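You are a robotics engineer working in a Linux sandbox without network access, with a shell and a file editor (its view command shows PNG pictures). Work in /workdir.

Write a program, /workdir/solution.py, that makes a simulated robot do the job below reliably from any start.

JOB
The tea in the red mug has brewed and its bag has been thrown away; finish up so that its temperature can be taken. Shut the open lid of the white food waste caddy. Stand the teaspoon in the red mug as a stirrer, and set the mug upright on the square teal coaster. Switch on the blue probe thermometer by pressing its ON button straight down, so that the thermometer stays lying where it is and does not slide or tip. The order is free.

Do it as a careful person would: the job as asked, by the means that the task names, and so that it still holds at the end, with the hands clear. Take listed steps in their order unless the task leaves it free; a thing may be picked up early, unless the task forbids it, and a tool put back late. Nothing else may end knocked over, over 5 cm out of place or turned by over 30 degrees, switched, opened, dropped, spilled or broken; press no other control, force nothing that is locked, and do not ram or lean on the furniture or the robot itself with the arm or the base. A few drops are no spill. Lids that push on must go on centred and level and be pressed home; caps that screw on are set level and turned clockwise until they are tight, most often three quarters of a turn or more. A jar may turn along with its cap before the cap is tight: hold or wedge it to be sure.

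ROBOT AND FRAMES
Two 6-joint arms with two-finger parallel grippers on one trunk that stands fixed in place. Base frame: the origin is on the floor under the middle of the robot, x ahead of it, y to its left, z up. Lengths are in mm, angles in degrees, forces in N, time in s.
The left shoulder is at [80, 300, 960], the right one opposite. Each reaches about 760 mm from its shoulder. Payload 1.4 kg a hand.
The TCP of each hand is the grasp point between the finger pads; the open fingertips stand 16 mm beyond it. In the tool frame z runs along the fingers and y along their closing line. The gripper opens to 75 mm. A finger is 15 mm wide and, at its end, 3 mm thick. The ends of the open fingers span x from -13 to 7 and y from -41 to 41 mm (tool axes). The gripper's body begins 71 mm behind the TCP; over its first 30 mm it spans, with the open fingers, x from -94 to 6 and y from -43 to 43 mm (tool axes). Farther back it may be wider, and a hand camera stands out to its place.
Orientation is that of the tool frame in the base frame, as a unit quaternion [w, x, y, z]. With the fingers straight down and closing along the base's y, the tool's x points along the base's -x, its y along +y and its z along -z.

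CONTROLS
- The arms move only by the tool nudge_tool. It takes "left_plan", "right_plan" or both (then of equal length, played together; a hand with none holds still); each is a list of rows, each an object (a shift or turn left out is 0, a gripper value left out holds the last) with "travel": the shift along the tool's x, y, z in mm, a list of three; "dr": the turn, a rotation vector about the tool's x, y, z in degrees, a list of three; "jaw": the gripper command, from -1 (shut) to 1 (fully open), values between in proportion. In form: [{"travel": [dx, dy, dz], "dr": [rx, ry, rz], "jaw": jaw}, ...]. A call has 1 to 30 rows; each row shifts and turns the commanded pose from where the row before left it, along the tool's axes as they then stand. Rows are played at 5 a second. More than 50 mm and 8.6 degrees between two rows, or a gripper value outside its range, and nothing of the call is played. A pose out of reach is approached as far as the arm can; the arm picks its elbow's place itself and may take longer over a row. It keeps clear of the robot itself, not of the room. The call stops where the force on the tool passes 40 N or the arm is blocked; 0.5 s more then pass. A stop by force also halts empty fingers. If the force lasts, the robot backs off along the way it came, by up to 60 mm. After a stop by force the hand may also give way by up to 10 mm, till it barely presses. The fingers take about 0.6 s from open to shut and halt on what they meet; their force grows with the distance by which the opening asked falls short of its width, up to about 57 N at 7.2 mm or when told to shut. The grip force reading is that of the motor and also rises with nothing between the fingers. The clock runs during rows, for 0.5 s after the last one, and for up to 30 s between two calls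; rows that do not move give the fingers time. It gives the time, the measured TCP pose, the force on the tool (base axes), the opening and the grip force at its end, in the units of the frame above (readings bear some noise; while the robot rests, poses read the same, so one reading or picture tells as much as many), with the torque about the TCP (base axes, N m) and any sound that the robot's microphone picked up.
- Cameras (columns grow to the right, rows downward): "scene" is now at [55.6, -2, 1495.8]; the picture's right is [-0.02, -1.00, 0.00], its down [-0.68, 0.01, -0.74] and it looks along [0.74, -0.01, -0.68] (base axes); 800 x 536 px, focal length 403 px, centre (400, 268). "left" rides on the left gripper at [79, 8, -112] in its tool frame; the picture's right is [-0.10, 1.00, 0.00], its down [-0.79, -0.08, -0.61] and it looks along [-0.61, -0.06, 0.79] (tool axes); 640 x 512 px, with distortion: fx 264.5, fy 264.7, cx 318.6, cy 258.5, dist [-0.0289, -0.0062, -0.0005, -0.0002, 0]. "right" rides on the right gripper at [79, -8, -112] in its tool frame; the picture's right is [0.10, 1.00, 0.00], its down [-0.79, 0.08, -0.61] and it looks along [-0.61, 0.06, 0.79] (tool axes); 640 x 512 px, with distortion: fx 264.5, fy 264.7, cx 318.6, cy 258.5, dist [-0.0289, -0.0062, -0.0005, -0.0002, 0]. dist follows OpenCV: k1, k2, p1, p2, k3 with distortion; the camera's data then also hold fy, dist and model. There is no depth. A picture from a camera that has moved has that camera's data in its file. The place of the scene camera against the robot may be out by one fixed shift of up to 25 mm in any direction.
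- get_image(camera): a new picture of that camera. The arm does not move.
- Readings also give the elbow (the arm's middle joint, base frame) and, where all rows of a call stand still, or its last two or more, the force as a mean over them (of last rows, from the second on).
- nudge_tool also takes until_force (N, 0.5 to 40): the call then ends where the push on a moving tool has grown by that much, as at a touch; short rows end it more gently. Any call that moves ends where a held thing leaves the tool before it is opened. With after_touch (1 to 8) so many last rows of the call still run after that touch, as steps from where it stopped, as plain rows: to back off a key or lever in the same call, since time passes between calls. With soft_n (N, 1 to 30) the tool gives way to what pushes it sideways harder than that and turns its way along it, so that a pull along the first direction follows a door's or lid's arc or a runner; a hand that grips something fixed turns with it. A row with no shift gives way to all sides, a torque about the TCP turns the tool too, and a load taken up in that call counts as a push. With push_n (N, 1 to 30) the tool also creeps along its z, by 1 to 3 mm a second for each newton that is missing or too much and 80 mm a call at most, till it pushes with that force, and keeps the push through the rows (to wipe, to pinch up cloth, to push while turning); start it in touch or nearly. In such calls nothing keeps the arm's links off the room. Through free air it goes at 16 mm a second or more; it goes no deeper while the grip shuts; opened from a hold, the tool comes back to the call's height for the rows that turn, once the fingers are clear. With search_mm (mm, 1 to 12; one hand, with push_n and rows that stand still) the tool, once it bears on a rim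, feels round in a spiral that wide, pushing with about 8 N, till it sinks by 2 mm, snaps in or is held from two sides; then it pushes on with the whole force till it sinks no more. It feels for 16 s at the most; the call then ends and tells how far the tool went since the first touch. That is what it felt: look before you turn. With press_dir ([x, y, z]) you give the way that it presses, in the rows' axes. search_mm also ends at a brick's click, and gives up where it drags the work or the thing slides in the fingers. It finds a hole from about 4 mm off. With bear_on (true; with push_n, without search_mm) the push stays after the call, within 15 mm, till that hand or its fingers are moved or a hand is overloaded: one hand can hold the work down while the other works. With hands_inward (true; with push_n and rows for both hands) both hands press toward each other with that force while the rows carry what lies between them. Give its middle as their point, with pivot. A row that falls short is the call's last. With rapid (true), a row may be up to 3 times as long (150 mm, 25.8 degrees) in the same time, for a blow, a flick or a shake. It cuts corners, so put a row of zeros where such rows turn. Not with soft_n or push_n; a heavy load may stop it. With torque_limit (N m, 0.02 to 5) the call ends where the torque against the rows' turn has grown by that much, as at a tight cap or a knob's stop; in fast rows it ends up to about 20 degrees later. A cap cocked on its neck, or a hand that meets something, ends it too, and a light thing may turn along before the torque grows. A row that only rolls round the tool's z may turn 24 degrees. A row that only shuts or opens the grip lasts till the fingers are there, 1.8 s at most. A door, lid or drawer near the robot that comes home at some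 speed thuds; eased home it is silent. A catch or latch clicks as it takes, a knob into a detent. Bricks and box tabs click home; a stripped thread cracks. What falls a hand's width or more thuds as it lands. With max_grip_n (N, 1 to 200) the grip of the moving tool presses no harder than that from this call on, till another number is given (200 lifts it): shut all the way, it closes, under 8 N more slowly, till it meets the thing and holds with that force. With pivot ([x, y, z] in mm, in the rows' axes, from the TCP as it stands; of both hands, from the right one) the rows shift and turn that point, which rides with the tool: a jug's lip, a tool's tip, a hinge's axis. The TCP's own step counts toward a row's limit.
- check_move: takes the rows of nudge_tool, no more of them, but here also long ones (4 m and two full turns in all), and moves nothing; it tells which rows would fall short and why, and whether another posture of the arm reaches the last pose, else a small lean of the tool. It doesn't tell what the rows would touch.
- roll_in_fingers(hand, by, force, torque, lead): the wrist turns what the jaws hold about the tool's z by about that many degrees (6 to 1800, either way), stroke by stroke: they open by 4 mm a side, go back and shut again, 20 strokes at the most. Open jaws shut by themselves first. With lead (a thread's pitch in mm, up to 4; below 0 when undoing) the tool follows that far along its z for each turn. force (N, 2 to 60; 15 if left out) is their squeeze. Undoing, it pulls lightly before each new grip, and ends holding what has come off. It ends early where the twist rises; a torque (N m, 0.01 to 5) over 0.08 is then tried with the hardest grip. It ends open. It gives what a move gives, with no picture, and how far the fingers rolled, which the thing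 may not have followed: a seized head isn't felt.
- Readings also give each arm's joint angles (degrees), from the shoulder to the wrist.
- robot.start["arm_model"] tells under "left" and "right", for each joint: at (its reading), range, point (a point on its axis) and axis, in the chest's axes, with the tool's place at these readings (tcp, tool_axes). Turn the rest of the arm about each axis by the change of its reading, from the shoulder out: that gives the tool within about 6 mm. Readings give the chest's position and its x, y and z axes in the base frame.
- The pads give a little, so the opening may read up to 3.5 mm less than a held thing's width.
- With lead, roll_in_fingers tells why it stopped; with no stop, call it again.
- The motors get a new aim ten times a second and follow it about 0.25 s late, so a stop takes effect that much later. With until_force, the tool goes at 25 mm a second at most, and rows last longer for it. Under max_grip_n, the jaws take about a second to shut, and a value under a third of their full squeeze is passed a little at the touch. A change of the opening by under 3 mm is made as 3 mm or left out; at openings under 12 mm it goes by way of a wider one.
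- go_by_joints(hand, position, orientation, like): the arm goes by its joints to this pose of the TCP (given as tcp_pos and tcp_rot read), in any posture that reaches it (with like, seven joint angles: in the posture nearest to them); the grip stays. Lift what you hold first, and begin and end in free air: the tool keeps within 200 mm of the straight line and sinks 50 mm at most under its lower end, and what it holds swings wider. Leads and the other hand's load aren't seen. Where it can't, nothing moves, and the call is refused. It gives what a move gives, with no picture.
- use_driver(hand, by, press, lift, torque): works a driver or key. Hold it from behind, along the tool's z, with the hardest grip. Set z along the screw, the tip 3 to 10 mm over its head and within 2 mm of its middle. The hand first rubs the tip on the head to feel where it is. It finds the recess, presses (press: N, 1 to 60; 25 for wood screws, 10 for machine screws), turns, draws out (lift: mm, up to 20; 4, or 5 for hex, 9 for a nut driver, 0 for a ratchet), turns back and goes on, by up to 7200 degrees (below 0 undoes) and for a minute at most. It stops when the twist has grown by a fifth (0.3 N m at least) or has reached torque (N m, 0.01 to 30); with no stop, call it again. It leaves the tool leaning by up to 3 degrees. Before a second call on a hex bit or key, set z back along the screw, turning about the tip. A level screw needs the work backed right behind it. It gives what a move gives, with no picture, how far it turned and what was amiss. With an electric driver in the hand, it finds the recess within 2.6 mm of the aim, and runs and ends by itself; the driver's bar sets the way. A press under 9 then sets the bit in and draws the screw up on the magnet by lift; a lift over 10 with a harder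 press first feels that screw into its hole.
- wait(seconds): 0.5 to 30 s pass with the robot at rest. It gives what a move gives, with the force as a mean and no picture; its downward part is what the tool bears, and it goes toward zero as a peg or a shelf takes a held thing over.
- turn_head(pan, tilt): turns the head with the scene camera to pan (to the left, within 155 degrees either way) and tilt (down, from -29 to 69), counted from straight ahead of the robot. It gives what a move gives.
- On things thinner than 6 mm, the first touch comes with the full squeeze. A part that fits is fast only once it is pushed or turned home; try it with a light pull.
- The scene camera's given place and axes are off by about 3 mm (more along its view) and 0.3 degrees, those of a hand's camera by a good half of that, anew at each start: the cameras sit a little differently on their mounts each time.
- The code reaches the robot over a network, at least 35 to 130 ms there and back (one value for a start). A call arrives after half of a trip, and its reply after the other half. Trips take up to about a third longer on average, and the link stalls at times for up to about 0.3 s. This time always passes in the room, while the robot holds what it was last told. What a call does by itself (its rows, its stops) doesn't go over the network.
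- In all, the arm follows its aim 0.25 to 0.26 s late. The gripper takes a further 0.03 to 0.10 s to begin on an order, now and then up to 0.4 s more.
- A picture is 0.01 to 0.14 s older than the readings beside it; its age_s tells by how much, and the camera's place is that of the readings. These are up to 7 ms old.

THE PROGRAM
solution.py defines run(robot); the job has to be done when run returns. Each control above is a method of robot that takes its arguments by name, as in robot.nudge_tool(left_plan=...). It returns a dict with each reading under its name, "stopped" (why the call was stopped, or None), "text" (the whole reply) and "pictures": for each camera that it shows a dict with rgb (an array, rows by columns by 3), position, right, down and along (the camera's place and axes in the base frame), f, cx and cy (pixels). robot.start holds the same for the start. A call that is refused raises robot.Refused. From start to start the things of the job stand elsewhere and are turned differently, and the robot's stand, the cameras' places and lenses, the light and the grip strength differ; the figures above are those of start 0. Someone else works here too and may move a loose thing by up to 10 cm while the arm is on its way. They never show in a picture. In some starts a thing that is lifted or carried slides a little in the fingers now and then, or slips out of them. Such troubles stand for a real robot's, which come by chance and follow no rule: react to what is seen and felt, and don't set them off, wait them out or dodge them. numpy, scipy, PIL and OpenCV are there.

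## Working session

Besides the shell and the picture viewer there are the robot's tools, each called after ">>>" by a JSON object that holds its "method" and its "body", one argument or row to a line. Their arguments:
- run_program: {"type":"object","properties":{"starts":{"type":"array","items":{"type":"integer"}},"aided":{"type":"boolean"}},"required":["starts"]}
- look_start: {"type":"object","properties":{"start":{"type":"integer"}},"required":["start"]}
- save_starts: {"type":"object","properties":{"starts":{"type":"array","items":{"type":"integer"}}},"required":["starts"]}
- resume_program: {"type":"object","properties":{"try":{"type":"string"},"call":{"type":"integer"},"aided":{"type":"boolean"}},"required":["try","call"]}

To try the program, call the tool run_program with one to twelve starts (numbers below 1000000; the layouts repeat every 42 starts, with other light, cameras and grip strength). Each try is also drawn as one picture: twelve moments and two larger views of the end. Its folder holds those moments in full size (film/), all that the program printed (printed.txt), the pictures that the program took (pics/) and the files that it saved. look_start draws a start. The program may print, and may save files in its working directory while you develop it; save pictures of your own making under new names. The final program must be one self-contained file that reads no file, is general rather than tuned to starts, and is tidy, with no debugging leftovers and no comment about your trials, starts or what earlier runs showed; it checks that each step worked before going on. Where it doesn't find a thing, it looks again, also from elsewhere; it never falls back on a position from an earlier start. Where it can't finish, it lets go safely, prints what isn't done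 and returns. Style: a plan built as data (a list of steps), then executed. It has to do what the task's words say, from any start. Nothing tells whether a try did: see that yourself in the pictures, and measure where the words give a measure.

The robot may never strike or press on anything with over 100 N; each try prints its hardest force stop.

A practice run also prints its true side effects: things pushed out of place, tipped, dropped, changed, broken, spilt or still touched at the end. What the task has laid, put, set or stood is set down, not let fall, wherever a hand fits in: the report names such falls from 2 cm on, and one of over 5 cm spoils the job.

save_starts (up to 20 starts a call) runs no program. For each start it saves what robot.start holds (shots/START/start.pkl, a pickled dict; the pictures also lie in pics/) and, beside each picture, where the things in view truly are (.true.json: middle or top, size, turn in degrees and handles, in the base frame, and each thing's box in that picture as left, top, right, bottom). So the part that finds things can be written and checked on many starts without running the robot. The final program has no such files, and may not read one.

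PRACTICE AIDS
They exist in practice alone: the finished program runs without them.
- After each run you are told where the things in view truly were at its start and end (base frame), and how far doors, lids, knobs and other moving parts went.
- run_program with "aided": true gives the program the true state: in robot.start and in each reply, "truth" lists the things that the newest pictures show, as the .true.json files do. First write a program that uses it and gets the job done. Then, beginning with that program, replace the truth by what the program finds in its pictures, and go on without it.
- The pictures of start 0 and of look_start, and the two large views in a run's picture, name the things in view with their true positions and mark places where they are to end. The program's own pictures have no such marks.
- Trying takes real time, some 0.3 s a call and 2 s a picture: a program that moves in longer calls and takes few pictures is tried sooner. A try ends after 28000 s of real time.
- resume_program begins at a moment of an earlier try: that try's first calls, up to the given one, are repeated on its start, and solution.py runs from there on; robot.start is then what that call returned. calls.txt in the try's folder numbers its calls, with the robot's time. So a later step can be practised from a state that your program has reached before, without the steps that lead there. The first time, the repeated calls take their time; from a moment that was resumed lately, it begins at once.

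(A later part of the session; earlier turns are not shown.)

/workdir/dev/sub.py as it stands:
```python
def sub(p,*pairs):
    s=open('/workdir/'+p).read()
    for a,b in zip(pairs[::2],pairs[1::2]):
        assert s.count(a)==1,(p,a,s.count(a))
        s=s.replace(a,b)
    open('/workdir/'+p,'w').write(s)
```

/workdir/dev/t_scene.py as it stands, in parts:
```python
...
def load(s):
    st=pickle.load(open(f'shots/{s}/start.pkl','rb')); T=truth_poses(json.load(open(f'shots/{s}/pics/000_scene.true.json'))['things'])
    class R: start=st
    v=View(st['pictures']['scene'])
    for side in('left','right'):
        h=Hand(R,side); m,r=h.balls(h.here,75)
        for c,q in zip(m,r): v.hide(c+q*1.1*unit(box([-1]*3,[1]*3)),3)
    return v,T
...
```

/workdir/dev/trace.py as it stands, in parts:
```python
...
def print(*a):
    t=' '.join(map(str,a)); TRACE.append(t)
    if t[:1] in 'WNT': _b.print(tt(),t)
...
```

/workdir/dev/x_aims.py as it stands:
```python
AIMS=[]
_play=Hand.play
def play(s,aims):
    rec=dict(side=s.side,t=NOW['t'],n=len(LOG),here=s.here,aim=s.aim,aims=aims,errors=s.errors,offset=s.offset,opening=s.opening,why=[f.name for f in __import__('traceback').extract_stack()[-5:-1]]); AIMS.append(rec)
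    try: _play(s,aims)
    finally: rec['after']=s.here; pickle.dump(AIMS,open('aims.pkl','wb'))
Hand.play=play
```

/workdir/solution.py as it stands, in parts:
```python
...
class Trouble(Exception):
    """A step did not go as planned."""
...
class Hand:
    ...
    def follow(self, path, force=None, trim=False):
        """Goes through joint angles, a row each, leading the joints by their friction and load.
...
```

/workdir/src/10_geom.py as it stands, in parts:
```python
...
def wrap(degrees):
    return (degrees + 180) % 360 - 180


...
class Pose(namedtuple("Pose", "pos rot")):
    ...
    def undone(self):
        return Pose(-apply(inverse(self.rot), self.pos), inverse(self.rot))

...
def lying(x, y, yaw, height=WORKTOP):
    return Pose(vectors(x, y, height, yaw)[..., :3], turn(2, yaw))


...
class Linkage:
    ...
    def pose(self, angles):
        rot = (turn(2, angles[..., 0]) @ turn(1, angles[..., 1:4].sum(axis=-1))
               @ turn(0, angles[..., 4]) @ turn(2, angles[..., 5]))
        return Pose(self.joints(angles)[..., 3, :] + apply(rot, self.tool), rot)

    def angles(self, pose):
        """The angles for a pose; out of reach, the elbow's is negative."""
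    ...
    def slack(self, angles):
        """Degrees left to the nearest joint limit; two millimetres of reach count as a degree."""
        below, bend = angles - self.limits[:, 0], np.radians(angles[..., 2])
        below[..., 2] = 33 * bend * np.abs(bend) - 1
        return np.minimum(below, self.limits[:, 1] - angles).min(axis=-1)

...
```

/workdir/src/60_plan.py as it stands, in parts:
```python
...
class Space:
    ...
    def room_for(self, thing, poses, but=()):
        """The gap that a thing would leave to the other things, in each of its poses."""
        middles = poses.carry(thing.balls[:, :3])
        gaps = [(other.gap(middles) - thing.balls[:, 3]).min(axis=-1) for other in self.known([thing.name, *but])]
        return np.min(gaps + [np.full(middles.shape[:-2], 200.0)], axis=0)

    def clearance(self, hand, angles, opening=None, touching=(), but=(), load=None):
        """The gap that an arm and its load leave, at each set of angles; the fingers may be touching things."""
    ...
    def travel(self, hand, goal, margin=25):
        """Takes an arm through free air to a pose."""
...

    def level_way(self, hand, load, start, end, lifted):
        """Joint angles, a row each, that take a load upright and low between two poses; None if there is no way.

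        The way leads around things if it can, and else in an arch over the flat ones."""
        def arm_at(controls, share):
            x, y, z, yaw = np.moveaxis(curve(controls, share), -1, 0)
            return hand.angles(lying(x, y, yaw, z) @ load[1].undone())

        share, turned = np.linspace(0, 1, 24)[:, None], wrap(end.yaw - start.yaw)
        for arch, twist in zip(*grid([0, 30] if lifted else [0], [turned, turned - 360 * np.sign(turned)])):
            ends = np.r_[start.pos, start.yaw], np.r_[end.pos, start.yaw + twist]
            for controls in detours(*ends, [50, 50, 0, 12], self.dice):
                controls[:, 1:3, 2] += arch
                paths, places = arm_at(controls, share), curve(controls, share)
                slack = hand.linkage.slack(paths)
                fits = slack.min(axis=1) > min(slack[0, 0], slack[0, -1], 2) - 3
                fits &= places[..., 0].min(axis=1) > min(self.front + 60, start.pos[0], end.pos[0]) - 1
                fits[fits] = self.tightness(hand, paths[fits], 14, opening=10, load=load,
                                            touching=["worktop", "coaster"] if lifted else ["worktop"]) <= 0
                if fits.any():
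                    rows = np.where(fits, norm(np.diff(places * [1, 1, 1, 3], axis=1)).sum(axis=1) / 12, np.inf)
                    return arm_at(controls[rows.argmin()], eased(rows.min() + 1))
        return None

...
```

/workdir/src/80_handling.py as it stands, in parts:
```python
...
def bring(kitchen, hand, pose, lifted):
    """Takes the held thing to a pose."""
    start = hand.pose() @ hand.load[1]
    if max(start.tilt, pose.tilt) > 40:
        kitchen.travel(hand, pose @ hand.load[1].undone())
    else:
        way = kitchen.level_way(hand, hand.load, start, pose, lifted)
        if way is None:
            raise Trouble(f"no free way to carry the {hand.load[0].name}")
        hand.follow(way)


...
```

```bash
cd /workdir && cat >> dev/t_way.py <<'E'
    print('rate',np.mean([K.level_way(h,h.load,start,end,False) is not None for _ in range(8)]))
    share=np.linspace(0,1,24)[:,None]
    a,b=np.r_[start.pos,start.yaw],np.r_[end.pos,start.yaw+wrap(end.yaw-start.yaw)]
    x,y,z,yaw=(a+share*(b-a)).T; P=lying(x,y,yaw,z); ang=h.angles(P@hold.undone())
    print('slack',h.linkage.slack(ang).round()); print('gap',K.clearance(h,ang,opening=10,touching=['worktop']).round())
    print({n:t.pose.pos.round() for n,t in K.things.items()},{n:K.room_for(mug,P,[m for m in K.things if m!=n]).min().round() for n in K.things})
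E
python dev/t_way.py | grep -v "^029\|^\[\["
```

```text
[734.6 146.1 904.4] 92.58779320870111 True ['make_move', 'bear', 'exert', 'exert']
rate 0.875
slack [ 5.  8. 12. 15. 18. 22. 25. 28. 32. 35. 38. 41. 45. 48. 51. 54. 57. 60. 63. 67. 66. 65. 64. 63.]
gap [30. 24. 19. 13.  7.  2.  1. -1. -3. -1.  0.  3.  7. 10. 14. 18. 22. 26. 30. 34. 38. 41. 41. 40.]
{'mug': array([731., 144., 901.]), 'caddy': array([714., 357., 900.]), 'lid': array([ 744.,  358., 1118.]), 'coaster': array([747., -61., 900.]), 'thermometer': array([456., -85., 900.]), 'spoon': array([601., 114., 900.])} {'mug': np.float64(200.0), 'caddy': np.float64(28.0), 'lid': np.float64(129.0), 'coaster': np.float64(103.0), 'thermometer': np.float64(118.0), 'spoon': np.float64(-3.0)}
[749.6 138.9 901.7] 74.69752398426775 True ['make_move', 'bear', 'exert', 'exert']
rate 0.75
slack [ 7. 10. 13. 16. 18. 21. 23. 25. 27. 28. 30. 31. 32. 33. 34. 34. 35. 35. 35. 35. 33. 31. 29. 27.]
gap [38. 36. 29. 23. 16. 10.  5.  2.  1. -3. -3.  0.  2.  5. 10. 14. 19. 23. 27. 31. 35. 35. 35. 35.]
{'mug': array([746., 136., 904.]), 'caddy': array([714., 357., 900.]), 'lid': array([ 744.,  358., 1118.]), 'coaster': array([747., -61., 900.]), 'thermometer': array([456., -85., 900.]), 'spoon': array([601., 114., 900.])} {'mug': np.float64(200.0), 'caddy': np.float64(28.0), 'lid': np.float64(130.0), 'coaster': np.float64(94.0), 'thermometer': np.float64(121.0), 'spoon': np.float64(-3.0)}
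[756.   63.8 912.4] -50.81436178774425 False ['make_move', 'bear', 'exert', 'exert']
rate 0.0
slack [17. 19. 22. 24. 26. 28. 30. 32. 33. 35. 37. 38. 40. 41. 42. 44. 45. 46. 47. 47. 48. 49. 50. 50.]
gap [20. 18. 16. 14. 12. 11. 10.  8.  4.  3.  4.  3.  5.  6.  5.  5.  4.  4.  5.  6.  7.  9. 10. 10.]
{'mug': array([762.,  52., 909.]), 'caddy': array([714., 247., 900.]), 'lid': array([ 744.,  247., 1118.]), 'coaster': array([ 705., -305.,  900.]), 'thermometer': array([ 510., -173.,  900.]), 'spoon': array([609.,  71., 900.])} {'mug': np.float64(200.0), 'caddy': np.float64(52.0), 'lid': np.float64(122.0), 'coaster': np.float64(135.0), 'thermometer': np.float64(68.0), 'spoon': np.float64(3.0)}
```

```bash
cd /workdir && cat > /tmp/e.py <<'E'
exec(open('/workdir/dev/sub.py').read())
sub('src/60_plan.py','def level_way(self, hand, load, start, end, lifted):','def level_way(self, hand, load, start, end, lifted, margin=14):',
 'paths[fits], 14, opening=10','paths[fits], margin, opening=10')
sub('src/80_handling.py','''        kitchen.travel(hand, pose @ hand.load[1].undone())
    else:
        way = kitchen.level_way(hand, hand.load, start, pose, lifted)
        if way is None:
            raise Trouble(f"no free way to carry the {hand.load[0].name}")
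        hand.follow(way)
''','''        return kitchen.travel(hand, pose @ hand.load[1].undone())
    for margin in (14, 10, 6):
        way = kitchen.level_way(hand, hand.load, start, pose, lifted, margin)
        if way is not None:
            return hand.follow(way)
    raise Trouble(f"no free way to carry the {hand.load[0].name}")
''')
E
python /tmp/e.py && python - <<'E'
import sys; sys.argv=['x']
exec(open('/workdir/dev/t_way.py').read().split("    print('rate'")[0]+"    print([np.mean([K.level_way(h,h.load,start,end,False,m) is not None for _ in range(4)]) for m in (14,10,6)])")
E
./build.sh src/*.py dev/common.py dev/trace.py dev/x_aims.py; python -c "import ast;ast.parse(open('/workdir/solution.py').read())"; df -h /workdir | tail -1
```

```text
029_start64 start [-17.  50.  39.  22.  -3.   0.] slack 13.9 gap 29
029_start64 start level [-17.  57.  24.  34.  -3.  -0.] slack 5.0 gap 30
029_start64 end [-21.  17.  89.  11. -25. -12.] slack 63.3 gap 40
[734.6 146.1 904.4] 92.58779320870111 True ['make_move', 'bear', 'exert', 'exert']
[[-173.0, 148.0], [-88.0, 118.0], [10.0, 161.0], [-74.0, 102.0], [-88.0, 88.0], [-118.0, 118.0]]
[np.float64(0.75), np.float64(1.0), np.float64(1.0)]
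029_start64 start [-17.  57.  25.  28.  -1.   1.] slack 5.5 gap 39
029_start64 start level [-17.  56.  29.  26.  -1.   1.] slack 7.2 gap 38
029_start64 end [-27.  37.  57.  42. -61. -43.] slack 27.3 gap 35
[749.6 138.9 901.7] 74.69752398426775 True ['make_move', 'bear', 'exert', 'exert']
[[-173.0, 148.0], [-88.0, 118.0], [10.0, 161.0], [-74.0, 102.0], [-88.0, 88.0], [-118.0, 118.0]]
[np.float64(0.75), np.float64(1.0), np.float64(1.0)]
029_start61 start [-21.  55.  37.   8.   5.   5.] slack 12.9 gap 24
029_start61 start level [-21.  53.  42.   3.   5.   4.] slack 17.1 gap 20
029_start61 end [-27.  37.  71.  -7.  37.  12.] slack 50.0 gap 10
[756.   63.8 912.4] -50.81436178774425 False ['make_move', 'bear', 'exert', 'exert']
[[-173.0, 148.0], [-88.0, 118.0], [10.0, 161.0], [-74.0, 102.0], [-88.0, 88.0], [-118.0, 118.0]]
[np.float64(0.0), np.float64(1.0), np.float64(1.0)]
/dev/vda        252G  5.2G   76G   7% /
```

>>> {"method": "run_program", "body": {
  "starts": [85,45,48,92,51,94,53,54,55,56,57,58],
  "aided": true
}}

```text
start 85: the program ran to its end; ended at 370 s after 174 calls; force stops 0; side effects: none; picture: runs/030_start85/film.png
truly, at the start (base frame, mm): caddy lid middle [708.0, 300.0, 1155.0], turned to 75.0 degrees (shut 0.0, open 75.0); probe thermometer button middle [486.0, -87.0, 918.0], slid to -0.0 (shut 0.0, open 3.0); teaspoon middle [466.0, 67.0, 905.0], turned 143.0 degrees; mug middle [607.0, -5.0, 946.0], turned 71.0 degrees; coaster middle [643.0, -228.0, 903.0], turned -83.0 degrees; probe thermometer middle [432.0, -161.0, 908.0], turned -126.0 degrees; food waste caddy middle [660.0, 300.0, 1008.0], turned -90.0 degrees; cleaning cloth middle [521.0, 615.0, 906.0], its own corners [[493.0, 742.0, 904.0],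 [458.0, 506.0, 904.0], [461.0, 505.0, 906.0], [495.0, 739.0, 906.0]], 56% lying open
truly, at the end (base frame, mm): caddy lid middle [659.0, 300.0, 1145.0], turned to -0.0 degrees (shut 0.0, open 75.0); probe thermometer button middle [486.0, -87.0, 918.0], slid to -0.0 (shut 0.0, open 3.0); teaspoon middle [673.0, -224.0, 975.0], turned -178.0 degrees; mug middle [667.0, -220.0, 952.0], turned 20.0 degrees; coaster middle [644.0, -228.0, 903.0], turned -83.0 degrees; probe thermometer middle [432.0, -161.0, 908.0], turned -126.0 degrees; cleaning cloth middle [521.0, 615.0, 906.0], its own corners [[493.0, 742.0, 904.0], [458.0, 506.0, 904.0], [461.0, 505.0, 906.0], [495.0, 739.0, 906.0]], 56% lying open; food waste caddy middle [660.0, 300.0, 1008.0], turned -90.0 degrees
truly, parts that move: caddy lid turns from 0 (shut) to 75 (open) degrees: 75 at the start, -0 to 75 on the way, -0 at the end; probe thermometer button slides from 0 (shut) to 3 (open) mm: -0 at the start, -0 to 3 on the way, -0 at the end; end cupboard door turns from 0 (shut) to 105 (open) degrees: 0 at the start, 0 to 0 on the way, 0 at the end
 228 While trying to stand the teaspoon in the mug: the left arm was stopped (stopped in row 8 (left hand): the held thing left the tool; the commanded pose is now the measured one)
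 370 The job is done.

start 45: the program ran to its end; ended at 338 s after 154 calls; force stops 0; side effects: none; picture: runs/030_start45/film.png
truly, at the start (base frame, mm): caddy lid middle [708.0, 250.0, 1155.0], turned to 75.0 degrees (shut 0.0, open 75.0); probe thermometer button middle [439.0, -166.0, 918.0], slid to -0.0 (shut 0.0, open 3.0); teaspoon middle [488.0, 111.0, 905.0], turned -42.0 degrees; mug middle [661.0, -84.0, 946.0], turned 162.0 degrees; coaster middle [650.0, -289.0, 903.0], turned 14.0 degrees; probe thermometer middle [476.0, -250.0, 908.0], turned -67.0 degrees; cleaning cloth middle [521.0, 565.0, 906.0], its own corners [[493.0, 692.0, 904.0], [458.0, 456.0, 904.0], [461.0, 455.0, 906.0], [495.0, 689.0, 906.0]], 56% lying open; food waste caddy middle [660.0, 250.0, 1008.0], turned -90.0 degrees; dishwasher door middle [430.0, 500.0, 520.0], turned to -0.0 degrees (shut 0.0, open 88.0); end cupboard door middle [409.0, -87.0, 511.0], turned to 0.0 degrees (shut 0.0, open 105.0)
truly, at the end (base frame, mm): caddy lid middle [660.0, 250.0, 1145.0], turned to -0.0 degrees (shut 0.0, open 75.0); probe thermometer button middle [439.0, -166.0, 918.0], slid to -0.0 (shut 0.0, open 3.0); teaspoon middle [666.0, -290.0, 972.0], turned 170.0 degrees; mug middle [636.0, -274.0, 952.0], turned 128.0 degrees; coaster middle [650.0, -289.0, 903.0], turned 14.0 degrees; probe thermometer middle [476.0, -250.0, 908.0], turned -67.0 degrees; cleaning cloth middle [521.0, 565.0, 906.0], its own corners [[493.0, 692.0, 904.0], [458.0, 456.0, 904.0], [461.0, 455.0, 906.0], [495.0, 689.0, 906.0]], 56% lying open; food waste caddy middle [660.0, 250.0, 1008.0], turned -90.0 degrees
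truly, parts that move: caddy lid turns from 0 (shut) to 75 (open) degrees: 75 at the start, -0 to 75 on the way, -0 at the end; probe thermometer button slides from 0 (shut) to 3 (open) mm: -0 at the start, -0 to 3 on the way, -0 at the end; dishwasher door turns from 0 (shut) to 88 (open) degrees: -0 at the start, -0 to -0 on the way, -0 at the end; end cupboard door turns from 0 (shut) to 105 (open) degrees: 0 at the start, 0 to 0 on the way, 0 at the end
 338 The job is done.

start 48: the program ran to its end; ended at 370 s after 169 calls; force stops 0; side effects: none; picture: runs/030_start48/film.png
truly, at the start (base frame, mm): caddy lid middle [708.0, 200.0, 1155.0], turned to 75.0 degrees (shut 0.0, open 75.0); probe thermometer button middle [457.0, -107.0, 918.0], slid to -0.0 (shut 0.0, open 3.0); teaspoon middle [423.0, 69.0, 905.0], turned 121.0 degrees; mug middle [706.0, -37.0, 946.0], turned -15.0 degrees; coaster middle [540.0, -173.0, 903.0], turned 172.0 degrees; probe thermometer middle [450.0, -198.0, 908.0], turned -94.0 degrees; cleaning cloth middle [521.0, 515.0, 906.0], its own corners [[493.0, 642.0, 904.0], [458.0, 406.0, 904.0], [461.0, 405.0, 906.0], [495.0, 639.0, 906.0]], 56% lying open; food waste caddy middle [660.0, 200.0, 1008.0], turned -90.0 degrees; dishwasher door middle [430.0, 450.0, 520.0], turned to -0.0 degrees (shut 0.0, open 88.0); end cupboard door middle [409.0, -137.0, 511.0], turned to 0.0 degrees (shut 0.0, open 105.0)
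truly, at the end (base frame, mm): caddy lid middle [659.0, 200.0, 1145.0], turned to -0.0 degrees (shut 0.0, open 75.0); probe thermometer button middle [457.0, -107.0, 918.0], slid to -0.0 (shut 0.0, open 3.0); teaspoon middle [546.0, -196.0, 976.0], turned 99.0 degrees; mug middle [558.0, -175.0, 952.0], turned -14.0 degrees; coaster middle [541.0, -173.0, 903.0], turned 172.0 degrees; probe thermometer middle [450.0, -198.0, 908.0], turned -94.0 degrees; cleaning cloth middle [521.0, 515.0, 906.0], its own corners [[493.0, 642.0, 904.0], [458.0, 406.0, 904.0], [461.0, 405.0, 906.0], [495.0, 639.0, 906.0]], 56% lying open
truly, parts that move: caddy lid turns from 0 (shut) to 75 (open) degrees: 75 at the start, -0 to 75 on the way, -0 at the end; probe thermometer button slides from 0 (shut) to 3 (open) mm: -0 at the start, -0 to 3 on the way, -0 at the end; dishwasher door turns from 0 (shut) to 88 (open) degrees: -0 at the start, -0 to -0 on the way, -0 at the end; end cupboard door turns from 0 (shut) to 105 (open) degrees: 0 at the start, 0 to 0 on the way, 0 at the end
 370 The job is done.

start 92: the program ran to its end; ended at 410 s after 187 calls; force stops 0; side effects: none; picture: runs/030_start92/film.png
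truly, at the start (base frame, mm): caddy lid middle [708.0, 100.0, 1155.0], turned to 75.0 degrees (shut 0.0, open 75.0); teaspoon middle [451.0, 28.0, 905.0], turned 99.0 degrees; mug middle [539.0, -226.0, 946.0], turned -34.0 degrees; coaster middle [687.0, -209.0, 903.0], turned 7.0 degrees; probe thermometer middle [402.0, -378.0, 908.0], turned -97.0 degrees; cleaning cloth middle [521.0, 415.0, 906.0], its own corners [[493.0, 542.0, 904.0], [458.0, 306.0, 904.0], [461.0, 305.0, 906.0], [495.0, 539.0, 906.0]], 56% lying open; end cupboard door middle [409.0, -237.0, 511.0], turned to 0.0 degrees (shut 0.0, open 105.0); dishwasher door middle [430.0, 350.0, 520.0], turned to -0.0 degrees (shut 0.0, open 88.0); food waste caddy middle [660.0, 100.0, 1008.0], turned -90.0 degrees
truly, at the end (base frame, mm): caddy lid middle [659.0, 100.0, 1145.0], turned to -0.0 degrees (shut 0.0, open 75.0); probe thermometer button middle [413.0, -288.0, 918.0], slid to -0.0 (shut 0.0, open 3.0); teaspoon middle [715.0, -202.0, 975.0], turned -168.0 degrees; mug middle [708.0, -217.0, 952.0], turned -24.0 degrees; coaster middle [687.0, -209.0, 903.0], turned 7.0 degrees; probe thermometer middle [402.0, -378.0, 908.0], turned -97.0 degrees; cleaning cloth middle [521.0, 415.0, 906.0], its own corners [[493.0, 542.0, 904.0], [458.0, 306.0, 904.0], [461.0, 305.0, 906.0], [495.0, 539.0, 906.0]], 56% lying open
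truly, parts that move: caddy lid turns from 0 (shut) to 75 (open) degrees: 75 at the start, -0 to 75 on the way, -0 at the end; end cupboard door turns from 0 (shut) to 105 (open) degrees: 0 at the start, 0 to 0 on the way, 0 at the end; dishwasher door turns from 0 (shut) to 88 (open) degrees: -0 at the start, -0 to -0 on the way, -0 at the end; probe thermometer button slides from 0 (shut) to 3 (open) mm: -0 at the start, -0 to 3 on the way, -0 at the end
 222 While trying to stand the teaspoon in the mug: the right arm was stopped (stopped in row 6 (right hand): the held thing left the tool; the commanded pose is now the measured one)
 249 While trying to stand the teaspoon in the mug: the spoon is not where it was
 410 The job is done.

start 51: the program ran to its end; ended at 321 s after 150 calls; force stops 0; side effects: none; picture: runs/030_start51/film.png
truly, at the start (base frame, mm): caddy lid middle [708.0, 150.0, 1155.0], turned to 75.0 degrees (shut 0.0, open 75.0); probe thermometer button middle [468.0, -240.0, 918.0], slid to -0.0 (shut 0.0, open 3.0); teaspoon middle [514.0, -95.0, 905.0], turned -172.0 degrees; mug middle [649.0, -180.0, 946.0], turned -106.0 degrees; coaster middle [628.0, -397.0, 903.0], turned 149.0 degrees; probe thermometer middle [428.0, -323.0, 908.0], turned -116.0 degrees; cleaning cloth middle [521.0, 465.0, 906.0], its own corners [[493.0, 592.0, 904.0], [458.0, 356.0, 904.0], [461.0, 355.0, 906.0], [495.0, 589.0, 906.0]], 56% lying open; dishwasher door middle [430.0, 400.0, 520.0], turned to -0.0 degrees (shut 0.0, open 88.0); food waste caddy middle [660.0, 150.0, 1008.0], turned -90.0 degrees; end cupboard door middle [409.0, -187.0, 511.0], turned to 0.0 degrees (shut 0.0, open 105.0)
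truly, at the end (base frame, mm): caddy lid middle [659.0, 150.0, 1145.0], turned to -0.0 degrees (shut 0.0, open 75.0); probe thermometer button middle [468.0, -240.0, 918.0], slid to -0.0 (shut 0.0, open 3.0); teaspoon middle [656.0, -399.0, 975.0], turned 170.0 degrees; mug middle [624.0, -413.0, 952.0], turned -116.0 degrees; coaster middle [628.0, -397.0, 903.0], turned 149.0 degrees; probe thermometer middle [428.0, -323.0, 908.0], turned -116.0 degrees; cleaning cloth middle [521.0, 465.0, 906.0], its own corners [[493.0, 592.0, 904.0], [458.0, 356.0, 904.0], [461.0, 355.0, 906.0], [495.0, 589.0, 906.0]], 56% lying open
truly, parts that move: caddy lid turns from 0 (shut) to 75 (open) degrees: 75 at the start, -0 to 75 on the way, -0 at the end; probe thermometer button slides from 0 (shut) to 3 (open) mm: -0 at the start, -0 to 3 on the way, -0 at the end; dishwasher door turns from 0 (shut) to 88 (open) degrees: -0 at the start, -0 to -0 on the way, -0 at the end; end cupboard door turns from 0 (shut) to 105 (open) degrees: 0 at the start, 0 to 0 on the way, 0 at the end
 321 The job is done.

start 94: the program ran to its end; ended at 340 s after 149 calls; force stops 0; side effects: none; picture: runs/030_start94/film.png
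truly, at the start (base frame, mm): caddy lid middle [708.0, 200.0, 1155.0], turned to 75.0 degrees (shut 0.0, open 75.0); probe thermometer button middle [383.0, -223.0, 918.0], slid to -0.0 (shut 0.0, open 3.0); teaspoon middle [553.0, 51.0, 905.0], turned 16.0 degrees; mug middle [571.0, -114.0, 946.0], turned 3.0 degrees; coaster middle [667.0, -311.0, 903.0], turned 49.0 degrees; probe thermometer middle [436.0, -297.0, 908.0], turned -55.0 degrees; cleaning cloth middle [521.0, 515.0, 906.0], its own corners [[493.0, 642.0, 904.0], [458.0, 406.0, 904.0], [461.0, 405.0, 906.0], [495.0, 639.0, 906.0]], 56% lying open; food waste caddy middle [660.0, 200.0, 1008.0], turned -90.0 degrees; dishwasher door middle [430.0, 450.0, 520.0], turned to -0.0 degrees (shut 0.0, open 88.0); end cupboard door middle [409.0, -137.0, 511.0], turned to 0.0 degrees (shut 0.0, open 105.0)
truly, at the end (base frame, mm): caddy lid middle [659.0, 200.0, 1145.0], turned to -0.0 degrees (shut 0.0, open 75.0); probe thermometer button middle [383.0, -223.0, 918.0], slid to -0.0 (shut 0.0, open 3.0); teaspoon middle [691.0, -309.0, 973.0], turned 177.0 degrees; mug middle [683.0, -321.0, 952.0], turned -42.0 degrees; coaster middle [667.0, -311.0, 903.0], turned 49.0 degrees; probe thermometer middle [436.0, -297.0, 908.0], turned -55.0 degrees; cleaning cloth middle [521.0, 515.0, 906.0], its own corners [[493.0, 642.0, 904.0], [458.0, 406.0, 904.0], [461.0, 405.0, 906.0], [495.0, 639.0, 906.0]], 56% lying open
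truly, parts that move: caddy lid turns from 0 (shut) to 75 (open) degrees: 75 at the start, -0 to 75 on the way, -0 at the end; probe thermometer button slides from 0 (shut) to 3 (open) mm: -0 at the start, -0 to 3 on the way, -0 at the end; dishwasher door turns from 0 (shut) to 88 (open) degrees: -0 at the start, -0 to -0 on the way, -0 at the end; end cupboard door turns from 0 (shut) to 105 (open) degrees: 0 at the start, 0 to 0 on the way, 0 at the end
 340 The job is done.

start 53: the program ran to its end; ended at 384 s after 173 calls; force stops 0; side effects: none; picture: runs/030_start53/film.png
truly, at the start (base frame, mm): caddy lid middle [708.0, 0.0, 1155.0], turned to 75.0 degrees (shut 0.0, open 75.0); teaspoon middle [426.0, -104.0, 905.0], turned 89.0 degrees; mug middle [584.0, -193.0, 946.0], turned -1.0 degrees; coaster middle [723.0, -272.0, 903.0], turned -97.0 degrees; probe thermometer middle [486.0, -436.0, 908.0], turned -123.0 degrees; cleaning cloth middle [521.0, 315.0, 906.0], its own corners [[493.0, 442.0, 904.0], [458.0, 206.0, 904.0], [461.0, 205.0, 906.0], [495.0, 439.0, 906.0]], 56% lying open; end cupboard door middle [409.0, -337.0, 511.0], turned to 0.0 degrees (shut 0.0, open 105.0); dishwasher door middle [430.0, 250.0, 520.0], turned to -0.0 degrees (shut 0.0, open 88.0); dish cloth middle [732.0, 398.0, 905.0], its own corners [[622.0, 503.0, 906.0], [635.0, 286.0, 904.0], [835.0, 297.0, 906.0], [822.0, 513.0, 904.0]], 100% lying open
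truly, at the end (base frame, mm): caddy lid middle [660.0, -1.0, 1145.0], turned to -0.0 degrees (shut 0.0, open 75.0); probe thermometer button middle [536.0, -359.0, 918.0], slid to -0.0 (shut 0.0, open 3.0); teaspoon middle [744.0, -268.0, 977.0], turned -178.0 degrees; mug middle [735.0, -274.0, 952.0], turned -10.0 degrees; coaster middle [723.0, -272.0, 903.0], turned -97.0 degrees; probe thermometer middle [486.0, -436.0, 908.0], turned -123.0 degrees; cleaning cloth middle [521.0, 315.0, 906.0], its own corners [[493.0, 442.0, 904.0], [458.0, 206.0, 904.0], [461.0, 205.0, 906.0], [495.0, 439.0, 906.0]], 56% lying open
truly, parts that move: caddy lid turns from 0 (shut) to 75 (open) degrees: 75 at the start, -0 to 75 on the way, -0 at the end; end cupboard door turns from 0 (shut) to 105 (open) degrees: 0 at the start, 0 to 0 on the way, 0 at the end; dishwasher door turns from 0 (shut) to 88 (open) degrees: -0 at the start, -0 to -0 on the way, -0 at the end; probe thermometer button slides from 0 (shut) to 3 (open) mm: -0 at the start, -0 to 3 on the way, -0 at the end
 169 While trying to set the mug on the coaster: the right arm was stopped (stopped in row 4 (right hand): the held thing left the tool; the commanded pose is now the measured one)
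 284 While trying to stand the teaspoon in the mug: the right arm was stopped (stopped in row 5 (right hand): the held thing left the tool; the commanded pose is now the measured one)
 384 The job is done.

start 54: the program ran to its end; ended at 352 s after 160 calls; force stops 0; side effects: none; picture: runs/030_start54/film.png
truly, at the start (base frame, mm): caddy lid middle [708.0, 150.0, 1155.0], turned to 75.0 degrees (shut 0.0, open 75.0); probe thermometer button middle [452.0, -260.0, 918.0], slid to -0.0 (shut 0.0, open 3.0); teaspoon middle [488.0, -56.0, 905.0], turned 63.0 degrees; mug middle [690.0, -90.0, 946.0], turned 47.0 degrees; coaster middle [687.0, -337.0, 903.0], turned -23.0 degrees; probe thermometer middle [464.0, -350.0, 908.0], turned -82.0 degrees; cleaning cloth middle [521.0, 465.0, 906.0], its own corners [[493.0, 592.0, 904.0], [458.0, 356.0, 904.0], [461.0, 355.0, 906.0], [495.0, 589.0, 906.0]], 56% lying open; dishwasher door middle [430.0, 400.0, 520.0], turned to -0.0 degrees (shut 0.0, open 88.0); food waste caddy middle [660.0, 150.0, 1008.0], turned -90.0 degrees; end cupboard door middle [409.0, -187.0, 511.0], turned to 0.0 degrees (shut 0.0, open 105.0)
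truly, at the end (base frame, mm): caddy lid middle [659.0, 150.0, 1145.0], turned to -0.0 degrees (shut 0.0, open 75.0); probe thermometer button middle [452.0, -260.0, 918.0], slid to -0.0 (shut 0.0, open 3.0); teaspoon middle [709.0, -336.0, 973.0], turned 174.0 degrees; mug middle [704.0, -327.0, 952.0], turned 28.0 degrees; coaster middle [687.0, -337.0, 903.0], turned -23.0 degrees; probe thermometer middle [464.0, -350.0, 908.0], turned -82.0 degrees; cleaning cloth middle [521.0, 465.0, 906.0], its own corners [[493.0, 592.0, 904.0], [458.0, 356.0, 904.0], [461.0, 355.0, 906.0], [495.0, 589.0, 906.0]], 56% lying open
truly, parts that move: caddy lid turns from 0 (shut) to 75 (open) degrees: 75 at the start, -0 to 75 on the way, -0 at the end; probe thermometer button slides from 0 (shut) to 3 (open) mm: -0 at the start, -0 to 3 on the way, -0 at the end; dishwasher door turns from 0 (shut) to 88 (open) degrees: -0 at the start, -0 to -0 on the way, -0 at the end; end cupboard door turns from 0 (shut) to 105 (open) degrees: 0 at the start, 0 to 0 on the way, 0 at the end
 352 The job is done.

start 55: the program ran to its end; ended at 419 s after 179 calls; force stops 0; side effects: none; picture: runs/030_start55/film.png
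truly, at the start (base frame, mm): caddy lid middle [708.0, 150.0, 1155.0], turned to 75.0 degrees (shut 0.0, open 75.0); probe thermometer button middle [453.0, -252.0, 918.0], slid to -0.0 (shut 0.0, open 3.0); teaspoon middle [457.0, 74.0, 905.0], turned -90.0 degrees; mug middle [558.0, -50.0, 946.0], turned 105.0 degrees; coaster middle [578.0, -246.0, 903.0], turned -26.0 degrees; probe thermometer middle [431.0, -341.0, 908.0], turned -104.0 degrees; cleaning cloth middle [521.0, 465.0, 906.0], its own corners [[493.0, 592.0, 904.0], [458.0, 356.0, 904.0], [461.0, 355.0, 906.0], [495.0, 589.0, 906.0]], 56% lying open; dishwasher door middle [430.0, 400.0, 520.0], turned to -0.0 degrees (shut 0.0, open 88.0); food waste caddy middle [660.0, 150.0, 1008.0], turned -90.0 degrees; end cupboard door middle [409.0, -187.0, 511.0], turned to 0.0 degrees (shut 0.0, open 105.0)
truly, at the end (base frame, mm): caddy lid middle [659.0, 150.0, 1145.0], turned to -0.0 degrees (shut 0.0, open 75.0); probe thermometer button middle [453.0, -252.0, 918.0], slid to -0.0 (shut 0.0, open 3.0); teaspoon middle [593.0, -233.0, 970.0], turned -141.0 degrees; mug middle [592.0, -228.0, 952.0], turned 61.0 degrees; coaster middle [578.0, -246.0, 903.0], turned -26.0 degrees; probe thermometer middle [431.0, -341.0, 908.0], turned -104.0 degrees; cleaning cloth middle [521.0, 465.0, 906.0], its own corners [[493.0, 592.0, 904.0], [458.0, 356.0, 904.0], [461.0, 355.0, 906.0], [495.0, 589.0, 906.0]], 56% lying open
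truly, parts that move: caddy lid turns from 0 (shut) to 75 (open) degrees: 75 at the start, -0 to 75 on the way, -0 at the end; probe thermometer button slides from 0 (shut) to 3 (open) mm: -0 at the start, -0 to 3 on the way, -0 at the end; dishwasher door turns from 0 (shut) to 88 (open) degrees: -0 at the start, -0 to -0 on the way, -0 at the end; end cupboard door turns from 0 (shut) to 105 (open) degrees: 0 at the start, 0 to 0 on the way, 0 at the end
 104 While trying to shut the caddy's lid: cannot get a close view of the caddy
 318 While trying to stand the teaspoon in the mug: the fingers did not get hold of the spoon
 418 The job is done.

start 56: the program ran to its end; ended at 281 s after 131 calls; force stops 0; side effects: none; picture: runs/030_start56/film.png
truly, at the start (base frame, mm): caddy lid middle [708.0, 200.0, 1155.0], turned to 75.0 degrees (shut 0.0, open 75.0); probe thermometer button middle [541.0, -285.0, 918.0], slid to -0.0 (shut 0.0, open 3.0); teaspoon middle [429.0, 122.0, 905.0], turned 110.0 degrees; mug middle [657.0, -22.0, 946.0], turned 113.0 degrees; coaster middle [670.0, -298.0, 903.0], turned 73.0 degrees; probe thermometer middle [497.0, -205.0, 908.0], turned 119.0 degrees; cleaning cloth middle [521.0, 515.0, 906.0], its own corners [[493.0, 642.0, 904.0], [458.0, 406.0, 904.0], [461.0, 405.0, 906.0], [495.0, 639.0, 906.0]], 56% lying open; food waste caddy middle [660.0, 200.0, 1008.0], turned -90.0 degrees; dishwasher door middle [430.0, 450.0, 520.0], turned to -0.0 degrees (shut 0.0, open 88.0); end cupboard door middle [409.0, -137.0, 511.0], turned to 0.0 degrees (shut 0.0, open 105.0)
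truly, at the end (base frame, mm): caddy lid middle [659.0, 200.0, 1145.0], turned to -0.0 degrees (shut 0.0, open 75.0); probe thermometer button middle [541.0, -285.0, 918.0], slid to -0.0 (shut 0.0, open 3.0); teaspoon middle [661.0, -296.0, 967.0], turned -3.0 degrees; mug middle [668.0, -279.0, 952.0], turned 100.0 degrees; coaster middle [670.0, -298.0, 903.0], turned 73.0 degrees; probe thermometer middle [497.0, -205.0, 908.0], turned 119.0 degrees; cleaning cloth middle [521.0, 515.0, 906.0], its own corners [[493.0, 642.0, 904.0], [458.0, 406.0, 904.0], [461.0, 405.0, 906.0], [495.0, 639.0, 906.0]], 56% lying open
truly, parts that move: caddy lid turns from 0 (shut) to 75 (open) degrees: 75 at the start, -0 to 75 on the way, -0 at the end; probe thermometer button slides from 0 (shut) to 3 (open) mm: -0 at the start, -0 to 2.9 on the way, -0 at the end; dishwasher door turns from 0 (shut) to 88 (open) degrees: -0 at the start, -0 to -0 on the way, -0 at the end; end cupboard door turns from 0 (shut) to 105 (open) degrees: 0 at the start, 0 to 0 on the way, 0 at the end
 281 The job is done.

start 57: the program ran to its end; ended at 286 s after 126 calls; force stops 0; side effects: none; picture: runs/030_start57/film.png
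truly, at the start (base frame, mm): caddy lid middle [708.0, 200.0, 1155.0], turned to 75.0 degrees (shut 0.0, open 75.0); probe thermometer button middle [439.0, -106.0, 918.0], slid to -0.0 (shut 0.0, open 3.0); teaspoon middle [473.0, 30.0, 905.0], turned 92.0 degrees; mug middle [608.0, 47.0, 946.0], turned -173.0 degrees; coaster middle [576.0, -181.0, 903.0], turned 135.0 degrees; probe thermometer middle [419.0, -195.0, 908.0], turned -102.0 degrees; cleaning cloth middle [521.0, 515.0, 906.0], its own corners [[493.0, 642.0, 904.0], [458.0, 406.0, 904.0], [461.0, 405.0, 906.0], [495.0, 639.0, 906.0]], 56% lying open; food waste caddy middle [660.0, 200.0, 1008.0], turned -90.0 degrees; dishwasher door middle [430.0, 450.0, 520.0], turned to -0.0 degrees (shut 0.0, open 88.0); end cupboard door middle [409.0, -137.0, 511.0], turned to 0.0 degrees (shut 0.0, open 105.0)
truly, at the end (base frame, mm): caddy lid middle [659.0, 200.0, 1145.0], turned to -0.0 degrees (shut 0.0, open 75.0); probe thermometer button middle [439.0, -106.0, 918.0], slid to -0.0 (shut 0.0, open 3.0); teaspoon middle [599.0, -166.0, 976.0], turned -153.0 degrees; mug middle [559.0, -181.0, 952.0], turned -174.0 degrees; coaster middle [576.0, -181.0, 903.0], turned 135.0 degrees; probe thermometer middle [419.0, -195.0, 908.0], turned -102.0 degrees; cleaning cloth middle [521.0, 515.0, 906.0], its own corners [[493.0, 642.0, 904.0], [458.0, 406.0, 904.0], [461.0, 405.0, 906.0], [495.0, 639.0, 906.0]], 56% lying open
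truly, parts that move: caddy lid turns from 0 (shut) to 75 (open) degrees: 75 at the start, -0 to 75 on the way, -0 at the end; probe thermometer button slides from 0 (shut) to 3 (open) mm: -0 at the start, -0 to 3 on the way, -0 at the end; dishwasher door turns from 0 (shut) to 88 (open) degrees: -0 at the start, -0 to -0 on the way, -0 at the end; end cupboard door turns from 0 (shut) to 105 (open) degrees: 0 at the start, 0 to 0 on the way, 0 at the end
 286 The job is done.

start 58: the program ran to its end; ended at 399 s after 192 calls; force stops 0; side effects: none; picture: runs/030_start58/film.png
truly, at the start (base frame, mm): caddy lid middle [708.0, 250.0, 1155.0], turned to 75.0 degrees (shut 0.0, open 75.0); probe thermometer button middle [495.0, -121.0, 918.0], slid to -0.0 (shut 0.0, open 3.0); teaspoon middle [511.0, 32.0, 905.0], turned 62.0 degrees; mug middle [629.0, 30.0, 946.0], turned -94.0 degrees; coaster middle [626.0, -307.0, 903.0], turned 119.0 degrees; probe thermometer middle [459.0, -205.0, 908.0], turned -113.0 degrees; cleaning cloth middle [521.0, 565.0, 906.0], its own corners [[493.0, 692.0, 904.0], [458.0, 456.0, 904.0], [461.0, 455.0, 906.0], [495.0, 689.0, 906.0]], 56% lying open; food waste caddy middle [660.0, 250.0, 1008.0], turned -90.0 degrees; dishwasher door middle [430.0, 500.0, 520.0], turned to -0.0 degrees (shut 0.0, open 88.0); end cupboard door middle [409.0, -87.0, 511.0], turned to 0.0 degrees (shut 0.0, open 105.0)
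truly, at the end (base frame, mm): caddy lid middle [659.0, 250.0, 1145.0], turned to -0.0 degrees (shut 0.0, open 75.0); probe thermometer button middle [495.0, -121.0, 918.0], slid to -0.0 (shut 0.0, open 3.0); teaspoon middle [649.0, -304.0, 973.0], turned -172.0 degrees; mug middle [610.0, -303.0, 952.0], turned 170.0 degrees; coaster middle [626.0, -307.0, 903.0], turned 119.0 degrees; probe thermometer middle [459.0, -205.0, 908.0], turned -113.0 degrees; cleaning cloth middle [521.0, 565.0, 906.0], its own corners [[493.0, 692.0, 904.0], [458.0, 456.0, 904.0], [461.0, 455.0, 906.0], [495.0, 689.0, 906.0]], 56% lying open; food waste caddy middle [660.0, 250.0, 1008.0], turned -90.0 degrees
truly, parts that move: caddy lid turns from 0 (shut) to 75 (open) degrees: 75 at the start, -0 to 75 on the way, -0 at the end; probe thermometer button slides from 0 (shut) to 3 (open) mm: -0 at the start, -0 to 3 on the way, -0 at the end; dishwasher door turns from 0 (shut) to 88 (open) degrees: -0 at the start, -0 to -0 on the way, -0 at the end; end cupboard door turns from 0 (shut) to 105 (open) degrees: 0 at the start, 0 to 0 on the way, 0 at the end
 399 The job is done.
```

```bash
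cd /workdir; python dev/odd.py 030 | cut -c1-200
```

```text
== 030_start45 mRp58 sLp40 sRp20 | 0 81 | right p8 -6.0 | 338 END 48 cpu 60 real 804
== 030_start48 mRp66drag mRp58 sLp10 | 22 0 0.57 | right p8 -6.0 | 370 END 52 cpu 66 real 975
 135   handle err [8, -4, 0] yaw 23 tilt 0/0
 155   #23 track mug r sup 0.83 dz 2 moved 5 err [5, 0, 0] yaw 23 tilt 0/0
 166   #24 hold w 8.5 sup 0.80 shift [3. 0. 1.] turn [-0. -1. -2.] z 905 err [5, -1, 5] yaw 27 tilt 1/0
 170   #25 hold w 8.2 sup 0.77 shift [ 1. -1. -0.] turn [-1. -1.  1.] z 906 err [6, 0, 6] yaw 28 tilt 3/1
== 030_start51 mRp58 sRp30 sRp10 | 133 | right p8 -6.0 | 321 END 47 cpu 65 real 838
== 030_start53 mRp58 mRp58 sRp0 sRp10 | 0 9 0.77 | right p11 -6.0 | 384 END 53 cpu 70 real 990
While trying to set the mug on the coaster: the right arm was stopped (stopped in row 4 (right hand): the held thing left the tool; the commanded pose is now the measured one)
 178   #25 glance mug S sup 0.79 dz -7 moved 36 err [9, -3, 0] yaw 159 tilt 0/0
While trying to stand the teaspoon in the mug: the right arm was stopped (stopped in row 5 (right hand): the held thing left the tool; the commanded pose is now the measured one)
 293   #39 glance spoon S sup 0.94 dz 6 moved 25 err [7, -4, 0] yaw -0 tilt 0/0
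 315   #42 hold w 11.3 sup 0.95 shift [ -1.  -0. -14.] turn [-0. 11.  1.] z 914 err [2, -5, 14] yaw 1 tilt 11/12
 321   #43 hold w 11.3 sup 0.75 shift [-0. -0. -3.] turn [-0.  0.  0.] z 1076 err [11, -5, 71] yaw 163 tilt 89/92
== 030_start54 mRp58 sRp20 sRp0 | 108 | right p8 -9.0 | 352 END 51 cpu 72 real 877
== 030_start55 mRp50 sLp28 sRp10 sRp20 | 0 173 | right p8 -6.0 | 418 END 58 cpu 92 real 1017
  72   #13 inspect caddy l sup 0.87 dz -11 moved 33 err [-17, 25, 0] yaw -7 tilt 0/0
While trying to shut the caddy's lid: cannot get a close view of the caddy
 172   #23 inspect caddy l sup 0.88 dz 2 moved 23 err [-8, 18, 0] yaw -1 tilt 0/0
 306   #43 track spoon r sup 0.65 dz -6 moved 15 err [-61, 46, 0] yaw -2 tilt 0/0
While trying to stand the teaspoon in the mug: the fingers did not get hold of the spoon
 326   #44 glance spoon S sup 0.85 dz 1 moved 80 err [4, -1, 0] yaw -0 tilt 0/0
== 030_start56 mRp58 sRp35 | 52 | right p8 -6.0 | 281 END 41 cpu 51 real 736
  59   lid 75.1 sup 0.54 true 75.0
== 030_start57 mRp58 sRp20 | 153 | right p8 -6.0 | 286 END 41 cpu 54 real 767
== 030_start58 mLp58 mRp50 sRp20 sRp0 | 0 63 | right p14 -9.0 | 399 END 56 cpu 74 real 1047
 117   #18 inspect spoon l sup 0.95 dz 2 moved 55 err [14, 6, 0] yaw -1 tilt 0/0
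 217   #31 hold w 6.7 sup 0.86 shift [-22.  -0.   2.] turn [ 0. 11. -9.] z 919 err [8, 2, 18] yaw 1 tilt 11/12
== 030_start85 mRp58 sLp20 sLp30 sRp10 | 92 | right p17 -9.0 | 370 END 52 cpu 69 real 896
While trying to stand the teaspoon in the mug: the left arm was stopped (stopped in row 8 (left hand): the held thing left the tool; the commanded pose is now the measured one)
 236   #33 glance spoon S sup 0.98 dz 6 moved 24 err [4, 3, 0] yaw 1 tilt 0/0
== 030_start92 mRp58 sRp20 sRp10 sRp30 sRp0 | 14 153 | right p8 -6.0 | 410 END 54 cpu 78 real 1016
While trying to stand the teaspoon in the mug: the right arm was stopped (stopped in row 6 (right hand): the held thing left the tool; the commanded pose is now the measured one)
While trying to stand the teaspoon in the mug: the spoon is not where it was
 258   #34 glance spoon S sup 0.87 dz 0 moved 51 err [3, 4, 0] yaw 1 tilt 0/0
 297   #37 hold w 11.2 sup 0.00 shift [0. 0. 0.] turn [0. 0. 0.] z 927 err [-1, 7, 26] yaw -0 tilt 0/13
 301   #38 hold w 11.2 sup 0.00 shift [0. 0. 0.] turn [0. 0. 0.] z 924 err [0, 1, 22] yaw -0 tilt 1/11
== 030_start94 mRp50 sRp41 sRp0 | 266 | right p8 -6.0 | 340 END 47 cpu 72 real 864
  70   lid 74.5 sup 0.59 true 75.0
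```

```bash
cd /workdir && ls runs/030_start53 runs/030_start53/film; python -c "
import cv2;print(cv2.imread('runs/030_start53/film.png').shape)"
```

```text
runs/030_start53:
aims.pkl
calls.txt
film
film.png
log.pkl
pics
printed.txt
solution.py
trace.txt

runs/030_start53/film:
00_0s.png
01_27s.png
02_53s.png
03_77s.png
04_102s.png
05_126s.png
06_163s.png
07_228s.png
08_271s.png
09_322s.png
10_379s.png
11_384s.png
(1000, 1280, 3)
```

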